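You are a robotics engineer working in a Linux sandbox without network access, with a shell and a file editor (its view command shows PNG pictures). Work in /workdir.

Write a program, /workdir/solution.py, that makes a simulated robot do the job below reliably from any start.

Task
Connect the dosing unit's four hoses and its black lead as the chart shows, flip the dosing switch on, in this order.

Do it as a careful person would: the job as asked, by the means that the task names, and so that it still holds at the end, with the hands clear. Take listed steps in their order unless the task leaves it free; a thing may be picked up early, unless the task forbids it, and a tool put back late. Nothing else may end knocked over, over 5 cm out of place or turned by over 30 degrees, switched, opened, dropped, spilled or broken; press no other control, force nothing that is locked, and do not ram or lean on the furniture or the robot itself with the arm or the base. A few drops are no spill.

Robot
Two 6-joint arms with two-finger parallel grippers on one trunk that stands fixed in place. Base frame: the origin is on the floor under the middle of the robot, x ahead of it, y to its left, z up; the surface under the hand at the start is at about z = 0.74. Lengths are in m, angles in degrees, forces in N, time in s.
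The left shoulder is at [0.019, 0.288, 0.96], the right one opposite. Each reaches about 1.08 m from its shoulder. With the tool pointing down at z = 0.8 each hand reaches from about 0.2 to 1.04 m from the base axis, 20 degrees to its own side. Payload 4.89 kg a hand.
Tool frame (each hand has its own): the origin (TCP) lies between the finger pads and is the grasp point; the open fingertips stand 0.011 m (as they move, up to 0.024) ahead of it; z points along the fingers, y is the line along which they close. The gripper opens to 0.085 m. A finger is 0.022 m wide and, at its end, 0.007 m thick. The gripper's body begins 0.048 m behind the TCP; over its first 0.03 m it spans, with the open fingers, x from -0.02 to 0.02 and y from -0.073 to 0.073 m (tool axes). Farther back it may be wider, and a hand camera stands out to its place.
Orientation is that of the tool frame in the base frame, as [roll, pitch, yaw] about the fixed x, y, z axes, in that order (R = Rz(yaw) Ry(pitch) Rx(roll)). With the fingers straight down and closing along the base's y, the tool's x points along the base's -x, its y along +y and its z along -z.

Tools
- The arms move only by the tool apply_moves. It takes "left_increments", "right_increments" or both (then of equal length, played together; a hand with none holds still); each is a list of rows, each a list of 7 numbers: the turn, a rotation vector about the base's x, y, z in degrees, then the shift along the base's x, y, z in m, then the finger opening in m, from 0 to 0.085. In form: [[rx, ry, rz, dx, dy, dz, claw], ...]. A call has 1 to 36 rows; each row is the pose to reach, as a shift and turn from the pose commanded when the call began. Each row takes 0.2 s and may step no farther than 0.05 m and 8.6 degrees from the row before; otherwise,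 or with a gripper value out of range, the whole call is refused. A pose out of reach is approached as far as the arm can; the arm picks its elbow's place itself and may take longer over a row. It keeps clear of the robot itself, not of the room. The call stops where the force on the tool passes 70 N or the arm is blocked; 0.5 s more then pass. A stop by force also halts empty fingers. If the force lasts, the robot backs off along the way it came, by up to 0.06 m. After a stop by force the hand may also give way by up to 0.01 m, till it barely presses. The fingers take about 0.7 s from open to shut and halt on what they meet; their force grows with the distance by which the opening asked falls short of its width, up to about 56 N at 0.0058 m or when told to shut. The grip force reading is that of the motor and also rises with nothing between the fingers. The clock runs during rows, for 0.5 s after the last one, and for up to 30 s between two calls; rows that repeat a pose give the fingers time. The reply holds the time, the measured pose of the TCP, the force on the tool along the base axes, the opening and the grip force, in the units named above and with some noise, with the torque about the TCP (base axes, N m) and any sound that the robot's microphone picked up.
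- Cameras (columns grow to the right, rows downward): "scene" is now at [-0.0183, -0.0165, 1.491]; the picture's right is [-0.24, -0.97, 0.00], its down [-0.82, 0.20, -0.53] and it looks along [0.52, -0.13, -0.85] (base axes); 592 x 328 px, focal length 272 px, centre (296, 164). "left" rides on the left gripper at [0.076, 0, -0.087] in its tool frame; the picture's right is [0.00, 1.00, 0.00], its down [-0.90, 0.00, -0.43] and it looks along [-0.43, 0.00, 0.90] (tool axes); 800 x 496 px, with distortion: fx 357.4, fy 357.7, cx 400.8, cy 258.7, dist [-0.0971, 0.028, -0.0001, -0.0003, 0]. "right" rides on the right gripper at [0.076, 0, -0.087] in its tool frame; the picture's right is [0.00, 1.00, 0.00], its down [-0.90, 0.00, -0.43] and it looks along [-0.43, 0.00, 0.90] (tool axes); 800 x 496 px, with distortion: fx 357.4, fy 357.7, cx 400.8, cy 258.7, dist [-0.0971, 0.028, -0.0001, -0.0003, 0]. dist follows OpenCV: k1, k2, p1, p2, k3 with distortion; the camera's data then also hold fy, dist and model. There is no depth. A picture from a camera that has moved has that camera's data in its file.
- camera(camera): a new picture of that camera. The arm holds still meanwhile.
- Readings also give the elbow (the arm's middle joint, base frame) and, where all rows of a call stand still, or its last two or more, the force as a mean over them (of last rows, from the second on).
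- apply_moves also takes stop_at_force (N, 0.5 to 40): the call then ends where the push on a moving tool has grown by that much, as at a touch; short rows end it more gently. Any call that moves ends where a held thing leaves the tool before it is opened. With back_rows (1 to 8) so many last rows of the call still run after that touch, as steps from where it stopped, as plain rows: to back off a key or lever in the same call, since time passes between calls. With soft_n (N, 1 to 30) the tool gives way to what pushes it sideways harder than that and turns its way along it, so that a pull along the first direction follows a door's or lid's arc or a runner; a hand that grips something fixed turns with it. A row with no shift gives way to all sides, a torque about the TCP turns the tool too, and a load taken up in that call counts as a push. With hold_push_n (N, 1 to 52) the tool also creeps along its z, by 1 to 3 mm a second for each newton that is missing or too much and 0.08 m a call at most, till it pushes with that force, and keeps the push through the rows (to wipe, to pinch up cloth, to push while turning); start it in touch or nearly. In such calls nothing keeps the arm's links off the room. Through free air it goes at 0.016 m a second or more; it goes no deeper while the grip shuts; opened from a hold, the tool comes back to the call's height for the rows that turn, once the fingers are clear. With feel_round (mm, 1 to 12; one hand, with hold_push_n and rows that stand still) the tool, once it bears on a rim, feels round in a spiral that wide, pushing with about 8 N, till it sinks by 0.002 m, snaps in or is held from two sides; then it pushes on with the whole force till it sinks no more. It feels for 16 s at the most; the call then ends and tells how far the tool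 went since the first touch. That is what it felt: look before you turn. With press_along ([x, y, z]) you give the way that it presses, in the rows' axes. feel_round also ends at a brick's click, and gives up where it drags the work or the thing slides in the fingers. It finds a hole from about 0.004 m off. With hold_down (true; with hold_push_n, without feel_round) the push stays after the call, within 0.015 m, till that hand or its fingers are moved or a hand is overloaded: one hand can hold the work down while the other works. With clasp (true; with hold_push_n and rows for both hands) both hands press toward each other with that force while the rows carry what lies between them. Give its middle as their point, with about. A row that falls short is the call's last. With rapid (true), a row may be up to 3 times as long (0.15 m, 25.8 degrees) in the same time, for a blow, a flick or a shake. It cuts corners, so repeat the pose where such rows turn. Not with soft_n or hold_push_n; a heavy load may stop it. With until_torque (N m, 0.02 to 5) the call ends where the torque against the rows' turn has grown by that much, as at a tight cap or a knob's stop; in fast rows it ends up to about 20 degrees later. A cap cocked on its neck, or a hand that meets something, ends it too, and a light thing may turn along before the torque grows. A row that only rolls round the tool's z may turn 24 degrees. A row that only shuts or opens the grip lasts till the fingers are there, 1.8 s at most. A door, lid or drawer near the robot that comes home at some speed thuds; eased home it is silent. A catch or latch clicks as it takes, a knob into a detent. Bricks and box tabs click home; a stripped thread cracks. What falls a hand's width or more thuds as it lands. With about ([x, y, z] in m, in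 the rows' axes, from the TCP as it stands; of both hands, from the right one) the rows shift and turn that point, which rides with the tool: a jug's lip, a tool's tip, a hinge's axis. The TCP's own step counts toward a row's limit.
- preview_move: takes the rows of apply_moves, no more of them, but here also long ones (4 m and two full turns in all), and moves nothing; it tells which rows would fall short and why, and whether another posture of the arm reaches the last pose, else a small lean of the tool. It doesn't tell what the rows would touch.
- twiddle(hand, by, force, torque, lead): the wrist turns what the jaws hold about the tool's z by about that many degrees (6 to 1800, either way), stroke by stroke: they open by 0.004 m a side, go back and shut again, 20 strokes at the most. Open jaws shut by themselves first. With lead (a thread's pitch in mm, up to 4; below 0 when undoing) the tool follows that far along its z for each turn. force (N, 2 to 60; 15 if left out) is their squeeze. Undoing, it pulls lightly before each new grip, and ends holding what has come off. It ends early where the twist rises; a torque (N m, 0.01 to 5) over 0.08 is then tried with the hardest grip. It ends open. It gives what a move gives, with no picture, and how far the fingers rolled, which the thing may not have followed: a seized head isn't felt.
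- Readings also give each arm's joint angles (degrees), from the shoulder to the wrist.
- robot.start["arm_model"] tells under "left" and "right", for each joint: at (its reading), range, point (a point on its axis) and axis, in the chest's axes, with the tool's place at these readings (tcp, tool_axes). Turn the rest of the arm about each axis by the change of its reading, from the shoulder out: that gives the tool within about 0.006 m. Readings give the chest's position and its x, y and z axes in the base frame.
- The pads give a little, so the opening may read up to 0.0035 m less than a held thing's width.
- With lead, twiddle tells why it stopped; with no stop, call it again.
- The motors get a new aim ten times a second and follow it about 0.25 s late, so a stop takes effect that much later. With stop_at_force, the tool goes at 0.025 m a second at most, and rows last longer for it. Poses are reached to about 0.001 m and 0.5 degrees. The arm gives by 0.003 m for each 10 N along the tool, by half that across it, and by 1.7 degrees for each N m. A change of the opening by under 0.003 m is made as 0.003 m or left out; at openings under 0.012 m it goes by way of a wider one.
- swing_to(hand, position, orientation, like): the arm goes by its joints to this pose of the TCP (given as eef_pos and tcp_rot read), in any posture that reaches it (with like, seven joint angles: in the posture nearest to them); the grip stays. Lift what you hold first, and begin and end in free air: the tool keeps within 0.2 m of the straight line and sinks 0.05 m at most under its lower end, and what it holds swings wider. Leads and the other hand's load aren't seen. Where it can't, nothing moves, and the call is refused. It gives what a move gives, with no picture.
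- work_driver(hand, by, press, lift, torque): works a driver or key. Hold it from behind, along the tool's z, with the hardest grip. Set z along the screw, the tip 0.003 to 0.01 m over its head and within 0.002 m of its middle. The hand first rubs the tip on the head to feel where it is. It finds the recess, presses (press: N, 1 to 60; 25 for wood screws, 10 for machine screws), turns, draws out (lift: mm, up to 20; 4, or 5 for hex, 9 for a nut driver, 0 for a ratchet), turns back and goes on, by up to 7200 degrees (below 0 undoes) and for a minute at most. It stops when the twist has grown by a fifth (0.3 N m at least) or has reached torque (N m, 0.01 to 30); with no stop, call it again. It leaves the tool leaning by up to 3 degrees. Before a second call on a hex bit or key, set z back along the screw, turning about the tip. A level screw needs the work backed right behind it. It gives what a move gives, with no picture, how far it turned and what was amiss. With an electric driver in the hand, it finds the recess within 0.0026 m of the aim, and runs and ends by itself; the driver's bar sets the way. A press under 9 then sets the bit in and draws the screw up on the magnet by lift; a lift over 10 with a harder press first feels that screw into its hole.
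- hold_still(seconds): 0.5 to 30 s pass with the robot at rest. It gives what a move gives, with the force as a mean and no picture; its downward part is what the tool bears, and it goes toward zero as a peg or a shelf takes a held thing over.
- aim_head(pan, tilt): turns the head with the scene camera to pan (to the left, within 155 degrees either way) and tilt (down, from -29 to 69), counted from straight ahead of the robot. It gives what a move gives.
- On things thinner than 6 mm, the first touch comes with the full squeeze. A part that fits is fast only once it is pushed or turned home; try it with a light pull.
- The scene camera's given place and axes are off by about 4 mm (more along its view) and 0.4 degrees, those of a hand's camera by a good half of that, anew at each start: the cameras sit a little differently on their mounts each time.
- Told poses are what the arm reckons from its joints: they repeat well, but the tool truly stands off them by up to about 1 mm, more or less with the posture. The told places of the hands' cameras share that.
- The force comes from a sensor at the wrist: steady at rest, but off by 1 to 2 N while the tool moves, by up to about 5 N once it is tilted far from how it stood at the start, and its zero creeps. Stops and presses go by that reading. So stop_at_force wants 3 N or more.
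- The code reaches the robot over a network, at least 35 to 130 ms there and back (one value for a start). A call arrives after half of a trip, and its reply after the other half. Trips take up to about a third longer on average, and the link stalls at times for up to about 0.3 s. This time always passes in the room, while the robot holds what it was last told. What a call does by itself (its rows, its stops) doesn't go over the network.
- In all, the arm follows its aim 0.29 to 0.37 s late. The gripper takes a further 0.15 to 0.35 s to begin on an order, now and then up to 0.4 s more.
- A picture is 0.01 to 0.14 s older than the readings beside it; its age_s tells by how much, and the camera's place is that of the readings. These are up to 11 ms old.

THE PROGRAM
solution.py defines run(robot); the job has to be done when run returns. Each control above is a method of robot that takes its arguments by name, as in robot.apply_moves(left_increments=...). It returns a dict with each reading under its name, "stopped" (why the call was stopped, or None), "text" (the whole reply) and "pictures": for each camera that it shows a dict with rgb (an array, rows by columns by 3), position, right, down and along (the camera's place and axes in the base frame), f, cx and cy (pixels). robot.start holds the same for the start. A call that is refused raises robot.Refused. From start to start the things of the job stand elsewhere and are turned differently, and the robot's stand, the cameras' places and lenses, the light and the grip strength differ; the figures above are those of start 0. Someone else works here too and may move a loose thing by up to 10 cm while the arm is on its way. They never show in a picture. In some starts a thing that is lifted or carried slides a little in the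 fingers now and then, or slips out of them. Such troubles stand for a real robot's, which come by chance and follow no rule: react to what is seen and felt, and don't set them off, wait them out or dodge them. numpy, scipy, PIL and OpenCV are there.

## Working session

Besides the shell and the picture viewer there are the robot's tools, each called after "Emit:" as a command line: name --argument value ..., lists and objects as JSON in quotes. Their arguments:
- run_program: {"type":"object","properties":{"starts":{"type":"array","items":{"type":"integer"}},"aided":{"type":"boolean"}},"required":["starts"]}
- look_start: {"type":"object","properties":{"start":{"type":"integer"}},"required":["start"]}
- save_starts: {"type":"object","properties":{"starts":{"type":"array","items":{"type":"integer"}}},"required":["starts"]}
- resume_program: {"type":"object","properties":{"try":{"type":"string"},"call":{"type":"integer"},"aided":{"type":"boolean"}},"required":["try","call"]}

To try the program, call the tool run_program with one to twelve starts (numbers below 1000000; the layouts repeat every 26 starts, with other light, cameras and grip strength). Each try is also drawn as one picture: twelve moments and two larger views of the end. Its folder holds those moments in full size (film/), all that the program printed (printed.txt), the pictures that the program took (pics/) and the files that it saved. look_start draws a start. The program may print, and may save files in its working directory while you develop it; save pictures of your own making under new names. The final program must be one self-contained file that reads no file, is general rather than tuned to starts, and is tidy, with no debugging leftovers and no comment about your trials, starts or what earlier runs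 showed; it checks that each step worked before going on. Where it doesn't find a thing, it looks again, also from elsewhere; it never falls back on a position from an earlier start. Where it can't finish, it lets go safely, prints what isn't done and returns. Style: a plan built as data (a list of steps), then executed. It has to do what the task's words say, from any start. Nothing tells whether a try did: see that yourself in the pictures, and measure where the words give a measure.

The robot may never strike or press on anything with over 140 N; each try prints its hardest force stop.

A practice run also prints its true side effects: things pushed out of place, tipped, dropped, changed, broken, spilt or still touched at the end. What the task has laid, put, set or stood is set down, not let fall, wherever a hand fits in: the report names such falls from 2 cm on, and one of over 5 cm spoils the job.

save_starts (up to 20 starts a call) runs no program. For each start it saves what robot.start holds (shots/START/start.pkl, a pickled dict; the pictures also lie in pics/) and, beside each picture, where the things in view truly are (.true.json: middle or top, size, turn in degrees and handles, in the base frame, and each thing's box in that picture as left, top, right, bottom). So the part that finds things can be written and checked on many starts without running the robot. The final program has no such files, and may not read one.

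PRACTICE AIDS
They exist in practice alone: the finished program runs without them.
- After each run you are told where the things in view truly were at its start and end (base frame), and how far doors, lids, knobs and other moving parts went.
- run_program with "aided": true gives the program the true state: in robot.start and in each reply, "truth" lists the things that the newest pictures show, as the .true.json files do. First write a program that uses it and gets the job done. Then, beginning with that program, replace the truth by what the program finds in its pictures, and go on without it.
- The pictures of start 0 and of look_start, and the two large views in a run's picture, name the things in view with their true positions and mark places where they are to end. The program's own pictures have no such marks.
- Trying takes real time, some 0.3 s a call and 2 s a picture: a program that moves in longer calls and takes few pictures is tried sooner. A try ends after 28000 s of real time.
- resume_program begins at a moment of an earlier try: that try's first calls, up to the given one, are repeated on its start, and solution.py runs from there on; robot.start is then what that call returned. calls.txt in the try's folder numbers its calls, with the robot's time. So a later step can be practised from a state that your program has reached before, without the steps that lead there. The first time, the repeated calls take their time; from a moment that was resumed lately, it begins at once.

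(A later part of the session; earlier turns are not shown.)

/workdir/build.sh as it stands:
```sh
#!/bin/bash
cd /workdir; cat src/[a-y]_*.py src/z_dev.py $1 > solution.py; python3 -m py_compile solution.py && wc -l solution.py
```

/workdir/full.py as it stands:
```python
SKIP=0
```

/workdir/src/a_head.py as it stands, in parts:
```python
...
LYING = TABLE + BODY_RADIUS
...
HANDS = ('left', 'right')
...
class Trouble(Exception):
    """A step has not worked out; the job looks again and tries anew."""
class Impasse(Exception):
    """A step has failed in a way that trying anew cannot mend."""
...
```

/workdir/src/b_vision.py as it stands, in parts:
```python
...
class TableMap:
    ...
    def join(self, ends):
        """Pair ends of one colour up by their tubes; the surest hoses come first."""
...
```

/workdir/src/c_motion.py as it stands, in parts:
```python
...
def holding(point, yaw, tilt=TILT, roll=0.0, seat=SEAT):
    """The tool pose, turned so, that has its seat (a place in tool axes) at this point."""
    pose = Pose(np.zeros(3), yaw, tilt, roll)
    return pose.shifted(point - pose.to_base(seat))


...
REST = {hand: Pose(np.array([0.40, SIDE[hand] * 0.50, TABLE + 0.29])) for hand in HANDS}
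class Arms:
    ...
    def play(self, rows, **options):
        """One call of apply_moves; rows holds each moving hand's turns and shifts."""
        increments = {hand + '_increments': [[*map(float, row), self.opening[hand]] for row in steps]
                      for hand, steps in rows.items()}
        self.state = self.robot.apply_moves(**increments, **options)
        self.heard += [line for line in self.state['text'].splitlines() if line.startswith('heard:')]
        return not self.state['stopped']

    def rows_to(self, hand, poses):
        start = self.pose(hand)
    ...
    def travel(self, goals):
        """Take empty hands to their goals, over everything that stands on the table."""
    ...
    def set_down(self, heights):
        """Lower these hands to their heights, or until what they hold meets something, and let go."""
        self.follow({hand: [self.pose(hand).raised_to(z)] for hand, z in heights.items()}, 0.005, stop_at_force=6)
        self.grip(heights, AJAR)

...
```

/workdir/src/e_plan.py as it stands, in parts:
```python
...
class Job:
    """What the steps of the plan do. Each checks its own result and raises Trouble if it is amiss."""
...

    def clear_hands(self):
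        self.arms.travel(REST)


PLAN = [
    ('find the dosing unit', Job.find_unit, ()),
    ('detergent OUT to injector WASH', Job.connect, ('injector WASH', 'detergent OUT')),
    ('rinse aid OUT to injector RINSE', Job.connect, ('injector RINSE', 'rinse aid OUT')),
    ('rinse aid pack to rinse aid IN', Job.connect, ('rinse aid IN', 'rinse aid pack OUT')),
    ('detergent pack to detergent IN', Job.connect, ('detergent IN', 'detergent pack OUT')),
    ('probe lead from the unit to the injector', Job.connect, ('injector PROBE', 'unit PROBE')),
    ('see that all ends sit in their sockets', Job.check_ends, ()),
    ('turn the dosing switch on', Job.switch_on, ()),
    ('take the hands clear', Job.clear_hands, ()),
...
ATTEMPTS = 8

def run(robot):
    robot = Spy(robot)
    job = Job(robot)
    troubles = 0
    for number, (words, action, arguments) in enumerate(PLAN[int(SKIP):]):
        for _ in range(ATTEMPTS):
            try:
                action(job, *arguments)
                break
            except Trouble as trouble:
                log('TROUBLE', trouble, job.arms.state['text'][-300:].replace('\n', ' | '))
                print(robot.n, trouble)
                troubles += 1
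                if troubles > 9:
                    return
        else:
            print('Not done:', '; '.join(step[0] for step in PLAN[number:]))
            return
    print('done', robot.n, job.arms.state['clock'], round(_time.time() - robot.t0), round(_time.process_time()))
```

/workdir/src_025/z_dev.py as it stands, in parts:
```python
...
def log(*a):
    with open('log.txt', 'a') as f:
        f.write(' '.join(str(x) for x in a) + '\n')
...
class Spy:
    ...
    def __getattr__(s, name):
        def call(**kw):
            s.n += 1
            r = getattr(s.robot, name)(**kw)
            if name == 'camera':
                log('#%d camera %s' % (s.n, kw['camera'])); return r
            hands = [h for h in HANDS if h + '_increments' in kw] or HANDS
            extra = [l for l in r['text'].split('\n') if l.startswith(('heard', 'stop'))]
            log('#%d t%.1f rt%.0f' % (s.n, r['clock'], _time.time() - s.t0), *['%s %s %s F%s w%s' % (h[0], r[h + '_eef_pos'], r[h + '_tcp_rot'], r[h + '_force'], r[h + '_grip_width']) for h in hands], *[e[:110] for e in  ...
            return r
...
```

```bash
cd /workdir && cat src/d_job.py
```

```text
# ---------------------------------------------------------------- the bench

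class Bench:
    """Where the boxes stand and where the loose hoses lie, as last seen."""

    LOOK_HEIGHT = TABLE + 0.29

    def __init__(self, arms):
        self.arms = arms
        self.row = None
        self.mouths = {}
        self.loose = dict(HOSE_COUNT)
        self.table, self.hoses = None, []
        self.surveys = 0

    def spot(self, left, out, z=LYING):
        """The point so far to the left of the switch and so far out from the boxes' fronts."""
        return at_height(self.row + left * Y - out * X, z)

    def front(self, points):
        """The x of the box front that stands ahead of each point; far away where there is none."""
        left = points[..., 1] - self.row[1]
        front = np.where((left > FIXED_SPAN[0]) & (left < FIXED_SPAN[1]), self.row[0], 9.0)
        for mouth in (self.mouths[name] for name in PACKS):
            front = np.where(abs(points[..., 1] - mouth[1]) < PACK_WIDTH / 2 + 0.008,
                             np.minimum(front, mouth[0]), front)
        return front

    @property
    def lanes(self):
        """The x of the five lanes, left of the boxes, in which hoses are parked."""
        return max(self.row[0] - 0.235, 0.33) + 0.06 * np.arange(5)

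    def innermost(self):
        """The x up to which the hand can pass along the boxes."""
        return min(mouth[0] for mouth in self.mouths.values()) - 0.085

    def bay(self, z):
        """The place before the boxes, clear of the connected hoses, for a hose's right end."""
        places = np.array([self.spot(left, out, z) for left in np.arange(0.10, 0.165, 0.01)
                           for out in (0.215, 0.225, 0.235)])
        strays = self.table.strays(self.hoses)
        gaps = np.linalg.norm(places[:, None, :2] - strays[:, :2], axis=-1).min(axis=1, initial=0.04)
        usual = self.spot(0.13 + 0.025 * np.sin(1.7 * self.surveys), 0.215, z)
        return places[np.argmax(gaps - 0.15 * np.linalg.norm(places - usual, axis=1))]

    def gate(self, y, z):
        """The point at this y and z where the left hand has room between the boxes and its own arm."""
        return np.array([min(self.innermost(), 0.44), y, z])

    def on_table(self, points):
        return ((points[..., 0] < self.front(points) - 0.008) & (points[..., 1] > self.row[1] - 0.285)
                & (points[..., 0] > self.row[0] - TABLE_DEPTH - 0.015))

    def has_room(self, hand, pose):
        """Whether the hand can stand at this pose without touching a box."""
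        corners = pose.to_base(np.array([[x, y, -0.05] for x in (-0.025, 0.025) for y in (-0.07, 0.07)]))
        return self.arms.reaches(hand, pose) and (corners[:, 0] < self.front(corners) - 0.005).all()

    def find_row(self):
        """Find the row of boxes by its sockets; the fingers show how the cameras sit."""
        arms = self.arms
        arms.grip(HANDS, WIDE_OPEN)
        sightings = {hand: [(arms.look(hand), arms.pose(hand))] for hand in HANDS}
        for ahead, aside in ((0.40, -0.05), (0.45, 0.15), (0.45, -0.25)):
            arms.travel({hand: Pose(np.array([ahead, aside + SIDE[hand] * 0.17, self.LOOK_HEIGHT]), 0, 22)
                         for hand in HANDS})
            views = {hand: arms.look(hand) for hand in HANDS}
            for hand, view in views.items():
                shift = camera_shift(sightings[hand] + [(view, arms.pose(hand))])
                view.eye += arms.pose(hand).turn.apply(shift - arms.camera_shift[hand])
                arms.camera_shift[hand] = shift
            row = find_row(list(views.values()))
            if row is not None:
                break
            arms.camera_shift = {hand: np.zeros(3) for hand in HANDS}
        else:
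            raise Trouble('the dosing unit is not to be seen')
        self.row = np.median([
            fit_socket(views['left' if left > 0 else 'right'], colour, row + left * Y, 0.01)[0] - left * Y
            for name, (colour, left) in SOCKETS.items() if name not in PACKS], axis=0)
        self.mouths = {name: self.row + left * Y for name, (_, left) in SOCKETS.items()}
        log('row', self.row, arms.camera_shift)
        self.find_packs()

    def find_packs(self):
        """Look where the sockets of the two packs are, since the packs stand loose."""
        missing = set(PACKS)
        for left, out in ((0.36, 0.12), (0.42, 0.17), (0.30, 0.17)):
            self.arms.travel({'left': Pose(self.spot(left, out, self.LOOK_HEIGHT), 0, 22), 'right': REST['right']})
            view = self.arms.look('left')
            for name in sorted(missing):
                mouth, clarity = fit_socket(view, SOCKETS[name][0], self.spot(0.40, 0.01, SOCKET_HEIGHT), 0.13)
                log('pack', name, mouth - self.mouths[name], clarity)
                if clarity > 0.4:
                    self.mouths[name] = mouth
                    missing.remove(name)
            if not missing:
                return
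        raise Trouble(f'{missing.pop()} is not to be seen')

    def survey(self):
        """Look the whole table over for the loose hoses, and from other places too if one is missing."""
        views = []
        for ahead, lift in ((0.0, 0.0), (0.07, 0.02), (-0.03, 0.04)):
            self.surveys += 1
            shift = np.array([ahead, 0.05 * np.sin(2.4 * self.surveys), self.LOOK_HEIGHT + lift])
            places = [self.spot(0.03, 0.074, 0), self.spot(0.48, 0.06, 0), np.array([self.lanes[3], 0.88, 0.02])]
            if self.arms.pose('left').position[1] > places[1][1]:
                places.reverse()
            for place in places:
                self.arms.travel({'right': REST['right'], 'left': Pose(place + shift, 0, -12)})
                views.append(self.arms.look('left'))
            self.table = TableMap(views, self.row, self.on_table)
            self.hoses = self.table.hoses(self.loose, self.is_plugged)
            draw(self.table, self.hoses)
            if sum(all(hose.ends.values()) for hose in self.hoses) == sum(self.loose.values()):
                break

    def is_plugged(self, end):
        return self.front(end.centre) - end.centre[0] < 0.035 and abs(yaw_of(end.axis)) < 35

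    def is_covered(self, hose):
        return any(self.table.lies_under(hose, other) for other in self.hoses)

    def obstacles(self, hose):
        """Discs (x, y, radius) on all else that lies on the table."""
        return np.concatenate([self.table.strays(self.hoses)]
                              + [other.outline for other in self.hoses if other is not hose])


# ---------------------------------------------------------------- sorting the hoses

@dataclass(eq=False)
class Pinch:
    """A way to take a hose for dragging it: by an end's body, or by the tube so far behind that."""
    hose: Hose
    point: np.ndarray
    axis: np.ndarray
    behind: float
    tilt: float = 0.0
    cost: float = 0.0

    @property
    def radius(self):
        return TUBE_RADIUS[self.hose.colour] if self.behind else BODY_RADIUS

    @property
    def pose(self):
        return touching(self.point, (yaw_of(self.axis) + 20) % 180 - 20, self.tilt)


class Sorter:
    """The left hand's work: it drags the hoses apart to the left and fetches them back singly."""

    PARK_FROM = 0.55                           # y
    SLACK = 0.004                              # between a finger and what it is to take
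    RAKE_COST, COVER_COST = 0.6, 1.0

    def __init__(self, arms, bench):
        self.arms, self.bench = arms, bench
        self.tried = []

    def in_the_way(self):
        return [hose for hose in self.bench.hoses if hose.path[:, 1].min() < self.PARK_FROM]

    def stale(self, point):
        """The cost of trying again where the fingers have been before."""
        return 0.25 * sum(np.linalg.norm((point - other)[:2]) < 0.012 for other in self.tried)

    def pinches(self, hose, side):
        """The ways to take a hose at or near its end on that side, each with its cost."""
        end, path = hose.ends[side], hose.path[::-SIDE[side]]
        places = [(end.centre, end.axis, 0.0)] if end else []
        places += [(path[k], unit(path[k - 2] - path[k + 2]), COLLAR_END + k * np.linalg.norm(path[1] - path[0]))
                   for k in range(3, min(44, len(path) - 2), 2)]
        obstacles = self.bench.obstacles(hose)
        for point, axis, behind in places:
            ways = [Pinch(hose, point, axis, behind, tilt) for tilt in (0, 12, -12, TILT, -TILT)[:3 if behind else 5]]
            pinch = next((way for way in ways if self.bench.has_room('left', way.pose)), None)
            if pinch:
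                offsets = obstacles[:, :2] - point[:2]
                gaps = np.hypot(np.maximum(abs(offsets @ axis[:2]) - FINGER_WIDTH / 2, 0),
                                np.maximum(abs(offsets @ np.cross(Z, axis)[:2]) - pinch.radius, 0))
                squeeze = max(self.SLACK + 0.012 - np.min(gaps - obstacles[:, 2], initial=1), 0)
                pinch.cost = 2.5 * behind + 3000 * squeeze ** 2 + self.stale(point)
                yield pinch

    def take(self, pinch):
        """Take the hose. Gives the seat: the place of the pinched point in tool axes."""
        arms, colour = self.arms, pinch.hose.colour
        self.tried.append(pinch.point)
        arms.opening['left'] = AJAR
        arms.travel({'left': pinch.pose.shifted(0.06 * Z)})
        view = arms.look('left')
        log('pinch', colour, 'behind %.3f tilt %d cost %.2f' % (pinch.behind, pinch.tilt, pinch.cost), pinch.point)
        if pinch.behind:
            pinch.point, pinch.axis, clarity = fit_tube(view, colour, pinch.point, pinch.axis)
            log('tube', pinch.point, clarity)
            if clarity < 0.3:
                raise Trouble(f'a {colour} hose is no longer where it lay')
        else:
            end = find_end(view, End(colour, pinch.point, pinch.axis))
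            pinch.point, pinch.axis = end.centre, end.axis
        arms.opening['left'] = 2 * (pinch.radius + self.SLACK)
        arms.lower({'left': pinch.pose})
        arms.close(['left'], 2 * pinch.radius)
        return arms.pose('left').to_tool(pinch.point)

    def drag(self, pinch, route, yaw):
        """Take a hose, draw it along the route of places for its leading end, and lay it down."""
        arms = self.arms
        seat = self.take(pinch)
        way = np.sign(route[-1][1] - pinch.point[1])
        route = [point - way * pinch.behind * Y for point in route]
        start = arms.pose('left')
        path = [start.shifted(0.03 * Z)]
        for point in route:
            if way * (point[1] - pinch.point[1]) > 0.02:
                lean = np.clip(260 * (0.365 - point[0]), 0, 28) * (0.15 < point[1] < 0.8)
                path.append(holding(point, 90, 0, lean, seat))
        goal = holding(at_height(route[-1], pinch.point[2] + 0.0005), yaw, max(start.tilt, 0), 0, seat)
        try:
            arms.move({'left': path + [goal.shifted(0.012 * Z)]}, 0.03)
        finally:
            arms.set_down({'left': goal.position[2]})
        self.tried.clear()

    def rake(self, hose):
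        """Draw a hose that lies too near the boxes out with the shut fingertips."""
        arms, bench = self.arms, self.bench
        discs = np.concatenate([hose.outline, bench.obstacles(hose)])
        places = []
        for k, point in enumerate(hose.path[::-1][:40]):
            front = min(bench.front(point + np.outer([-0.07, -0.03, 0.03, 0.07], Y)))
            gap = front - np.max((discs[:, 0] + discs[:, 2])[abs(discs[:, 1] - point[1]) < 0.012])
            tip = at_height([min(front - 0.0125, front - gap + 0.02), point[1]], TABLE)
            places.append((30 * min(gap, 0.028) - 0.006 * abs(k - 2) - self.stale(tip), tip))
        tip = max(places, key=lambda place: place[0])[1]
        self.tried.append(tip)
        log('rake', hose.colour, tip, max(p[0] for p in places))
        arms.opening['left'] = 0.0
        start = touching(tip, 0, 28)
        arms.travel({'left': start.shifted(0.03 * Z)})
        arms.follow({'left': [start]}, 0.005, stop_at_force=5)
        reached = (arms.pose('left').position - start.position)[2] * Z
        log('raked down', reached)
        arms.move({'left': [touching(tip - out * X, 0, tilt).shifted(reached * (out < 0.02) + 0.001 * Z)
                            for out, tilt in ((0.012, 28), (0.03, 25), (0.07, 12), (0.115, 0))]}, 0.015)

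    def lane(self, hose):
        """The x of a free lane for this hose, so that the hoses keep their order and do not cross."""
        waiting = sorted(self.in_the_way(), key=lambda other: other.path[:, 0].mean())
        free = list(self.bench.lanes)
        for parked in self.bench.hoses:
            if parked not in waiting:
                free.remove(min(free, key=lambda x: abs(x - parked.path[:, 0].mean())))
        return free[waiting.index(hose) + min(len(free) - len(waiting), 1)]

    def park_one(self):
        """Drag the hose that is easiest to get at out of the way, or rake one free."""
        bench = self.bench
        options = []
        for hose in self.in_the_way():
            cover = self.COVER_COST * bench.is_covered(hose)
            options += [(cover + pinch.cost, hose, pinch) for pinch in self.pinches(hose, 'left')]
            if bench.front(hose.path[-8]) - hose.path[-8][0] < 0.11:
                options.append((cover + self.RAKE_COST - hose.path[-1][1] / 10, hose, None))
            log('option', hose.colour, hose.path[-1], 'cover', cover, sorted(round(o[0], 2) for o in options if o[1] is hose)[:4])
        if not options:
            raise Trouble('a hose lies where the hand cannot take it')
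        _, hose, pinch = min(options, key=lambda option: option[0])
        if pinch is None:
            return self.rake(hose)
        lane, height = self.lane(hose), LYING + 0.03
        gate = np.clip(pinch.point[0], bench.row[0] - 0.235, bench.innermost())
        corner = bench.spot(0.53, 0)[1]
        route = [(gate, y) for y in (pinch.point[1] + pinch.behind + 0.06, corner) if y <= corner]
        base = self.arms.base['left']
        farthest = min(base[1] + np.sqrt(0.85 ** 2 - (lane - base[0]) ** 2), 1.14)
        route += [(lane, y) for y in (max(corner + 0.13, 0.56), 0.78, farthest)]
        self.drag(pinch, [at_height(point, height) for point in route], 90)

    def fetch(self, colour):
        """Draw a parked hose of this colour back to where both hands can take it."""
        bench = self.bench
        height = LYING + 0.06
        corner, bay = bench.gate(bench.row[1] + 0.52, height), bench.bay(height - 0.03)
        options = [(self.COVER_COST * bench.is_covered(hose) + pinch.cost + 0.2 * abs(pinch.point[0] - corner[0]), pinch)
                   for hose in bench.hoses if hose.colour == colour for pinch in self.pinches(hose, 'right')]
        if not options:
            raise Trouble(f'no {colour} hose is to be seen within reach')
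        pinch = min(options, key=lambda option: option[0])[1]
        self.drag(pinch, [at_height([pinch.point[0], self.PARK_FROM], height - 0.02), corner,
                          bench.gate(bay[1] + 0.015, height), bay], 85)

    def ready(self, colour):
        """The one hose that is not parked, if it has this colour and both hands can take it."""
        waiting = self.in_the_way()
        if len(waiting) == 1 and waiting[0].colour == colour and all(
                end and abs(yaw_of(end.axis) - SIDE[hand] * 80) < 35 and self.stale(end.centre) < 0.4
                and self.bench.has_room(hand, holding(end.centre, yaw_of(end.axis)))
                for hand, end in waiting[0].ends.items()):
            return waiting[0]
        return None

    def lay_out(self, colour):
        """Bring it about that a hose of this colour lies ready and alone before the boxes."""
        for _ in range(16):
            self.bench.survey()
            hose = self.ready(colour)
            if hose:
                self.tried += [end.centre for end in hose.ends.values()]
                return hose
            if self.in_the_way():
                self.park_one()
            else:
                self.fetch(colour)
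        raise Trouble('the hoses do not come apart')


# ---------------------------------------------------------------- plugging in

class Fitter:
    """The work of both hands: they take a hose by its ends and push these into two sockets."""

    CARRY_HEIGHT = SOCKET_HEIGHT + 0.08
    STAND_OFF = 0.006
    RISES = (0.0, 0.0035, -0.0035, 0.007, -0.007)
    ENTRY_PUSH, GRIP_PUSH, SHOULDER_PUSH = 20.0, 35.0, 56.0
    STIFFNESS = np.array([2700.0, 6700.0, 4000.0])      # of the arm behind a held end (N/m)
    PLAY = 0.002                                        # how far up or down the hand gives way

    def __init__(self, arms, bench):
        self.arms, self.bench = arms, bench
        self.colour = None
        self.zero, self.level, self.twist = {}, {}, {}

    def take(self, hose):
        arms = self.arms
        self.colour = hose.colour
        arms.opening.update(dict.fromkeys(HANDS, AJAR))
        arms.travel({'left': holding(at_height(hose.ends['left'].centre, TRAVEL_HEIGHT), 45)})
        arms.travel({hand: holding(end.centre + 0.06 * Z, yaw_of(end.axis)) for hand, end in hose.ends.items()})
        ends = {hand: find_end(arms.look(hand), end) for hand, end in hose.ends.items()}
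        arms.lower({hand: holding(end.centre, yaw_of(end.axis)) for hand, end in ends.items()})
        arms.close(HANDS, 2 * BODY_RADIUS)

    def bend(self, start, goal):
        """Both hands' paths while the hose is bent from straight to a U and its middle is carried."""
        paths = {hand: [] for hand in HANDS}
        for part in (0.33, 0.67, 1.0):
            half = 0.225 * np.sinc(part / 2)
            middle = at_height(start + part * (goal - start), self.CARRY_HEIGHT)
            for hand in HANDS:
                paths[hand].append(holding(middle + SIDE[hand] * half * Y, SIDE[hand] * 90 * (1 - part)))
        return paths

    def carry(self, sockets):
        """Bring the held ends before their sockets and look where these are."""
        arms, bench = self.arms, self.bench
        bodies = {hand: arms.pose(hand).to_base(SEAT) for hand in HANDS}
        goal = np.mean([bench.mouths[name] for name in sockets.values()], axis=0)
        goal[0] = min(bench.mouths[name][0] for name in sockets.values()) - TIP[self.colour] - 0.022
        bend = self.bend(np.mean(list(bodies.values()), axis=0), goal)
        arms.move({hand: [holding(at_height(bodies[hand] - 0.012 * SIDE[hand] * Y, self.CARRY_HEIGHT),
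                                  arms.pose(hand).yaw)] + bend[hand] for hand in HANDS}, 0.03)
        mouths = {}
        for hand, name in sockets.items():
            view, pose = arms.look(hand), arms.pose(hand)
            mouths[hand], clarity = fit_socket(view, self.colour, bench.mouths[name], 0.014)
            log('socket', hand, name, mouths[hand] - bench.mouths[name], clarity)
            guess = End(self.colour, pose.to_base(SEAT), pose.turn.apply(NOSE))
            end = fit_end(view, guess, 0.002, 1)
            log('held', hand, (end.centre - guess.centre) * 1000, np.degrees(end.axis - guess.axis), end.clarity)
            if clarity < 0.25:
                raise Trouble(f'{name} is not to be seen')
        arms.move({hand: [self.before(mouth).shifted(np.array([-0.012, 0, 0.02])),
                          self.before(mouth).shifted(-0.004 * X)] for hand, mouth in mouths.items()}, 0.015)
        return mouths

    def before(self, mouth):
        return holding(mouth - (TIP[self.colour] + self.STAND_OFF) * X, 0)

    def load(self, hand):
        return self.arms.force(hand) - self.zero[hand]

    def body(self, hand):
        return self.arms.pose(hand).to_base(SEAT)

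    def nudge(self, hand, ahead):
        """One small step: so far ahead, giving way sideways, with the end kept straight but twisted."""
        pose = self.arms.pose(hand)
        straight = Rotation.from_euler('x', -SIDE[hand] * self.twist[hand], degrees=True) * holding(X, 0).turn
        turn = 0.75 * (straight * pose.turn.inv()).as_rotvec()
        turn = Rotation.from_rotvec(turn * min(1, np.radians(8) / (np.linalg.norm(turn) + 1e-9)))
        lever = -pose.turn.apply(SEAT + TIP[self.colour] * NOSE)
        shift = ahead * X + [0, 0.6, 0.6] * self.load(hand) / self.STIFFNESS
        high = self.body(hand)[2] + shift[2] - self.level[hand]
        shift[2] -= 0.7 * (high - np.clip(high, -self.PLAY, self.PLAY))
        self.arms.play({hand: [[*turn.as_rotvec(degrees=True), *(shift + turn.apply(lever) - lever)]]})

    def push(self, hand, limit, twists):
        """Push ahead up to this force, twisting once it gets hard, until the end snaps in.

        Gives how far the end has gone since it first touched.
        """
        arms = self.arms
        twists, touch = list(twists), None
        trace = []
        for _ in range(80):
            push, place = -self.load(hand)[0], self.body(hand)[0]
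            trace.append('%.1f:%.0f' % (1000 * (place + TIP[self.colour] - self.bench.row[0]), push) + ('(%d)' % self.twist[hand] if self.twist[hand] else ''))
            if touch is None and push > 2.5:
                touch = place
            if self.snapped() or not arms.holds(hand) or push > limit - 4 and not twists:
                break
            if twists and push > 0.55 * limit:
                self.twist[hand] = twists.pop(0)
            self.nudge(hand, min(0.003, (limit - push) / self.STIFFNESS[0]))
        log('push', hand, self.colour, ' '.join(trace), arms.heard, 'z %.1f' % (1000 * (self.body(hand)[2] - SOCKET_HEIGHT)))
        return place - (place if touch is None else touch)

    def snapped(self):
        return any('snap' in sound or 'click' in sound for sound in self.arms.heard)

    def ease(self, hand):
        """Take the push off, leaving the end where it is."""
        for _ in range(4):
            if self.load(hand)[0] < -3:
                self.nudge(hand, self.load(hand)[0] / 3500)

    def enter(self, hand, mouth):
        """Get the nose into the socket, trying higher and lower if it meets the rim.

        A pack that stands forward slides back to its rail first. Tells whether the end is home already.
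        """
        arms = self.arms
        arms.heard.clear()
        for rise in self.RISES:
            arms.move({hand: [self.before(mouth + rise * Z)]}, 0.01)
            arms.play({hand: [[0] * 6] * 2})
            self.zero[hand], self.level[hand], self.twist[hand] = arms.force(hand), mouth[2] + rise, 0
            slide = max(self.bench.row[0] - mouth[0] - 0.001, 0)
            depth = self.push(hand, self.ENTRY_PUSH, (-4, -8, -4, 0)) - slide
            if not arms.holds(hand):
                raise Trouble(f'the {hand} hand has lost its end of the hose')
            if self.snapped() or depth > 0.0025:
                return self.snapped()
            self.ease(hand)
            arms.move({hand: [arms.pose(hand).shifted(-0.006 * X)]}, 0.01)
            mouth = mouth + slide * X
        raise Trouble(f'the {hand} end does not find its socket')

    def press_home(self, hand):
        """Push an entered end until it snaps; if the grip is too weak for that, by its shoulder."""
        arms = self.arms
        arms.heard.clear()
        collar = at_height(self.body(hand) - 0.023 * X, self.level[hand] - 0.002)
        self.level[hand] = np.mean([self.level[hand], self.body(hand)[2]])
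        to_and_fro = [7, 14, 21, 28, 21, 14, 7, 0]
        self.push(hand, self.GRIP_PUSH, to_and_fro)
        for _ in range(3):
            self.ease(hand)
            if self.snapped():
                return True
            arms.grip([hand], AJAR)
            arms.move({hand: [holding(collar, 0)]}, 0.01)
            arms.grip([hand], 0.0)
            log('regrip', arms.width(hand))
            self.level[hand], self.twist[hand] = collar[2], 0
            self.push(hand, self.SHOULDER_PUSH, 2 * to_and_fro)
        return self.snapped()

    def let_go(self, hand):
        self.ease(hand)
        self.arms.grip([hand], AJAR)

    def give_up(self):
        """Draw what the hands still hold back from the sockets and lay it down straight."""
        arms, bench = self.arms, self.bench
        hands = [hand for hand in HANDS if arms.holds(hand)]
        empty = [hand for hand in HANDS if hand not in hands]
        if empty:
            arms.withdraw(empty)
            arms.travel({hand: REST[hand] for hand in empty})
        if hands:
            height = LYING + 0.06
            bay = bench.bay(height)
            goals = {'left': holding(bench.gate(bay[1] + 0.43, height), 80),
                     'right': holding(bay - 0.28 * bool(empty) * Y, -95)}
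            back = {hand: arms.pose(hand).shifted(-0.04 * X) for hand in hands}
            arms.follow({hand: [back[hand], back[hand].raised_to(goals[hand].position[2] + 0.02), goals[hand]]
                         for hand in hands}, 0.02)
            arms.set_down(dict.fromkeys(hands, holding(LYING * Z, 0).position[2]))

    def connect(self, hose, sockets):
        """Both noses go in first, so that a failure can still be undone with a light pull."""
        self.take(hose)
        try:
            mouths = self.carry(sockets)
            home = {'right': self.enter('right', mouths['right'])}
            self.ease('right')
            home['left'] = self.enter('left', mouths['left'])
        except Trouble:
            self.give_up()
            raise
        self.bench.loose[hose.colour] -= 1
        for hand in HANDS:
            home[hand] = home[hand] or self.press_home(hand)
            self.let_go(hand)
        self.arms.withdraw(HANDS)
        for hand, name in sockets.items():
            if not home[hand]:
                raise Impasse(f'the end in {name} does not click home')
```

```bash
cd /workdir && ls runs | tail -5 && ls runs/025* && grep -h "^done" runs/025*/*/printed.txt 2>/dev/null; for d in runs/025*/*/; do echo $d; tail -2 $d/printed.txt | cut -c1-200; grep '^#' $d/log.txt | tail -1 | cut -c1-80; done; nproc
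```

```text
025_start1
025_start12
025_start15
025_start5
025_start7
runs/025_start0:
calls.txt
film
film.png
log.txt
map01.png
map02.png
map03.png
map04.png
map05.png
map06.png
map07.png
map08.png
map09.png
map10.png
map11.png
map12.png
map13.png
map14.png
map15.png
map16.png
map17.png
map18.png
map19.png
map20.png
map21.png
map22.png
map23.png
map24.png
map25.png
map26.png
map27.png
map28.png
map29.png
map30.png
map31.png
map32.png
map33.png
map34.png
map35.png
map36.png
map37.png
map38.png
map39.png
map40.png
map41.png
map42.png
map43.png
map44.png
map45.png
map46.png
map47.png
map48.png
map49.png
map50.png
map51.png
map52.png
map53.png
map54.png
map55.png
map56.png
map57.png
map58.png
map59.png
map60.png
map61.png
map62.png
pics
printed.txt
solution.py

runs/025_start1:
calls.txt
film
film.png
log.txt
map01.png
map02.png
map03.png
map04.png
map05.png
map06.png
map07.png
map08.png
map09.png
map10.png
map11.png
map12.png
map13.png
map14.png
map15.png
map16.png
map17.png
map18.png
map19.png
map20.png
map21.png
map22.png
map23.png
map24.png
map25.png
map26.png
map27.png
map28.png
map29.png
map30.png
map31.png
map32.png
map33.png
map34.png
map35.png
map36.png
map37.png
map38.png
map39.png
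map40.png
map41.png
pics
printed.txt
solution.py

runs/025_start12:
calls.txt
film
film.png
log.txt
map01.png
map02.png
map03.png
map04.png
map05.png
map06.png
map07.png
map08.png
map09.png
map10.png
map11.png
map12.png
map13.png
map14.png
map15.png
map16.png
map17.png
map18.png
map19.png
map20.png
map21.png
map22.png
map23.png
map24.png
map25.png
map26.png
map27.png
map28.png
map29.png
map30.png
map31.png
map32.png
map33.png
map34.png
map35.png
map36.png
map37.png
map38.png
map39.png
map40.png
map41.png
map42.png
map43.png
map44.png
map45.png
map46.png
map47.png
map48.png
map49.png
map50.png
map51.png
map52.png
map53.png
map54.png
map55.png
map56.png
map57.png
map58.png
map59.png
map60.png
map61.png
map62.png
map63.png
map64.png
map65.png
map66.png
map67.png
map68.png
map69.png
pics
printed.txt
solution.py

runs/025_start15:
calls.txt
film
film.png
log.txt
map01.png
map02.png
map03.png
map04.png
map05.png
map06.png
map07.png
map08.png
map09.png
map10.png
map11.png
map12.png
map13.png
map14.png
map15.png
map16.png
map17.png
map18.png
map19.png
map20.png
map21.png
map22.png
map23.png
map24.png
map25.png
map26.png
map27.png
map28.png
map29.png
map30.png
map31.png
map32.png
map33.png
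map34.png
map35.png
map36.png
map37.png
map38.png
map39.png
map40.png
map41.png
map42.png
map43.png
map44.png
map45.png
map46.png
map47.png
map48.png
map49.png
map50.png
map51.png
map52.png
map53.png
map54.png
map55.png
map56.png
map57.png
map58.png
map59.png
map60.png
map61.png
map62.png
map63.png
map64.png
map65.png
map66.png
map67.png
map68.png
map69.png
map70.png
map71.png
map72.png
map73.png
map74.png
map75.png
map76.png
map77.png
pics
printed.txt
solution.py

runs/025_start5:
calls.txt
film
film.png
log.txt
map01.png
map02.png
map03.png
map04.png
map05.png
map06.png
map07.png
map08.png
map09.png
map10.png
map11.png
map12.png
map13.png
map14.png
map15.png
map16.png
map17.png
map18.png
map19.png
map20.png
map21.png
map22.png
map23.png
map24.png
map25.png
map26.png
map27.png
map28.png
map29.png
map30.png
map31.png
map32.png
map33.png
map34.png
map35.png
map36.png
map37.png
map38.png
map39.png
map40.png
map41.png
map42.png
map43.png
map44.png
map45.png
map46.png
map47.png
map48.png
map49.png
map50.png
map51.png
map52.png
map53.png
map54.png
map55.png
map56.png
map57.png
map58.png
map59.png
map60.png
map61.png
map62.png
map63.png
map64.png
map65.png
map66.png
map67.png
map68.png
map69.png
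map70.png
map71.png
map72.png
map73.png
map74.png
map75.png
map76.png
map77.png
map78.png
map79.png
map80.png
map81.png
map82.png
map83.png
pics
printed.txt
solution.py

runs/025_start7:
calls.txt
film
film.png
log.txt
map01.png
map02.png
map03.png
map04.png
map05.png
map06.png
map07.png
map08.png
map09.png
map10.png
map11.png
map12.png
map13.png
map14.png
map15.png
map16.png
map17.png
map18.png
map19.png
map20.png
map21.png
map22.png
map23.png
map24.png
map25.png
map26.png
map27.png
map28.png
pics
printed.txt
solution.py
runs/025_start0/film/
runs/025_start0/pics/
runs/025_start1/film/
runs/025_start1/pics/
runs/025_start12/film/
runs/025_start12/pics/
runs/025_start15/film/
runs/025_start15/pics/
runs/025_start5/film/
runs/025_start5/pics/
runs/025_start7/film/
runs/025_start7/pics/
2tail: cannot open 'runs/025_start0/film//printed.txt' for reading: No such file or directory
grep: runs/025_start0/film//log.txt: No such file or directory
tail: cannot open 'runs/025_start0/pics//printed.txt' for reading: No such file or directory
grep: runs/025_start0/pics//log.txt: No such file or directory
tail: cannot open 'runs/025_start1/film//printed.txt' for reading: No such file or directory
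grep: runs/025_start1/film//log.txt: No such file or directory
tail: cannot open 'runs/025_start1/pics//printed.txt' for reading: No such file or directory
grep: runs/025_start1/pics//log.txt: No such file or directory
tail: cannot open 'runs/025_start12/film//printed.txt' for reading: No such file or directory
grep: runs/025_start12/film//log.txt: No such file or directory
tail: cannot open 'runs/025_start12/pics//printed.txt' for reading: No such file or directory
grep: runs/025_start12/pics//log.txt: No such file or directory
tail: cannot open 'runs/025_start15/film//printed.txt' for reading: No such file or directory
grep: runs/025_start15/film//log.txt: No such file or directory
tail: cannot open 'runs/025_start15/pics//printed.txt' for reading: No such file or directory
grep: runs/025_start15/pics//log.txt: No such file or directory
tail: cannot open 'runs/025_start5/film//printed.txt' for reading: No such file or directory
grep: runs/025_start5/film//log.txt: No such file or directory
tail: cannot open 'runs/025_start5/pics//printed.txt' for reading: No such file or directory
grep: runs/025_start5/pics//log.txt: No such file or directory
tail: cannot open 'runs/025_start7/film//printed.txt' for reading: No such file or directory
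grep: runs/025_start7/film//log.txt: No such file or directory
tail: cannot open 'runs/025_start7/pics//printed.txt' for reading: No such file or directory
grep: runs/025_start7/pics//log.txt: No such file or directory
```

```bash
cd /workdir && python3 - <<'EOF'
import re
p='src/c_motion.py'; s=open(p).read()
old="""        self.state = self.robot.apply_moves(**increments, **options)
"""
new="""        try:
            self.state = self.robot.apply_moves(**increments, **options)
        except self.robot.Refused as refusal:
            raise Trouble(f'a move was refused: {refusal}') from refusal
"""
assert old in s
s=s.replace(old,new); open(p,'w').write(s)

p='src/e_plan.py'; s=open(p).read()
i=s.index('def run(robot):')
s=s[:i]+'''def carry_out(job, action, arguments):
    """Do one step of the plan, anew after each trouble."""
    for _ in range(ATTEMPTS):
        try:
            return action(job, *arguments)
        except Trouble as trouble:
            log('TROUBLE', trouble, job.arms.state['text'][-300:].replace('\\n', ' | '))
            reason = trouble
    raise Impasse(reason)


def run(robot):
    robot = Spy(robot)
    job = Job(robot)
    for number, (_, action, arguments) in enumerate(PLAN[SKIP:]):
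        try:
            carry_out(job, action, arguments)
        except Impasse as impasse:
            job.stand_down()
            print(f'Stopped, since {impasse}. Not done:', '; '.join(step[0] for step in PLAN[number:]))
            return
    print('The hoses and the lead are connected and the dosing switch is on.')
    log('DONE', robot.n, job.arms.state['clock'], round(_time.time() - robot.t0), round(_time.process_time()))
'''
old="""    def clear_hands(self):
        self.arms.travel(REST)
"""
new="""    def clear_hands(self):
        self.arms.travel(REST)

    def stand_down(self):
        \"\"\"Lay down what the hands still hold, and take them clear if they can go.\"\"\"
        arms = self.arms
        try:
            for hand in filter(arms.holds, HANDS):
                arms.set_down({hand: holding(LYING * Z, 0).position[2]})
            self.clear_hands()
        except Trouble as trouble:
            print(f'The hands stay where they are, since {trouble}.')
"""
assert old in s
s=s.replace(old,new); open(p,'w').write(s)

p='src/z_dev.py'; s=open(p).read()
s=s.replace("""            s.n += 1
""","""            s.n += 1
            if name == 'camera' and _time.time() - s.t0 > CAP:
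                raise Impasse('dev cap')
""")
open(p,'w').write(s)
EOF
echo "SKIP=0
CAP=2700" > full.py; ./build.sh full.py; grep '^#' runs/025_start15/log.txt | grep ' rt' | tail -1 | cut -c1-60; grep -n -B1 CONNECTED runs/025_start15/log.txt | cut -c1-60
```

```text
1405 solution.py
#1475 t3421.3 rt4589 l [0.4002, 0.5004, 1.0306] [179.9, -0.1
388-#297 t588.4 rt912 l [0.452, -0.0402, 0.8581] [-168.8, 23
389:CONNECTED injector WASH True
--
572-#446 t814.7 rt1295 l [0.4521, -0.151, 0.8594] [-174.6, 2
573:CONNECTED injector RINSE True
--
1318-#1014 t2330.5 rt3309 l [0.4563, 0.1113, 0.8554] [-163.7
1319:CONNECTED rinse aid IN True
--
1594-#1224 t2842.6 rt3909 l [0.4525, 0.209, 0.8579] [-169.1,
1595:CONNECTED detergent IN True
--
1869-#1436 t3355.2 rt4536 l [0.4518, -0.2063, 0.8581] [-174.
1870:CONNECTED injector PROBE True
```

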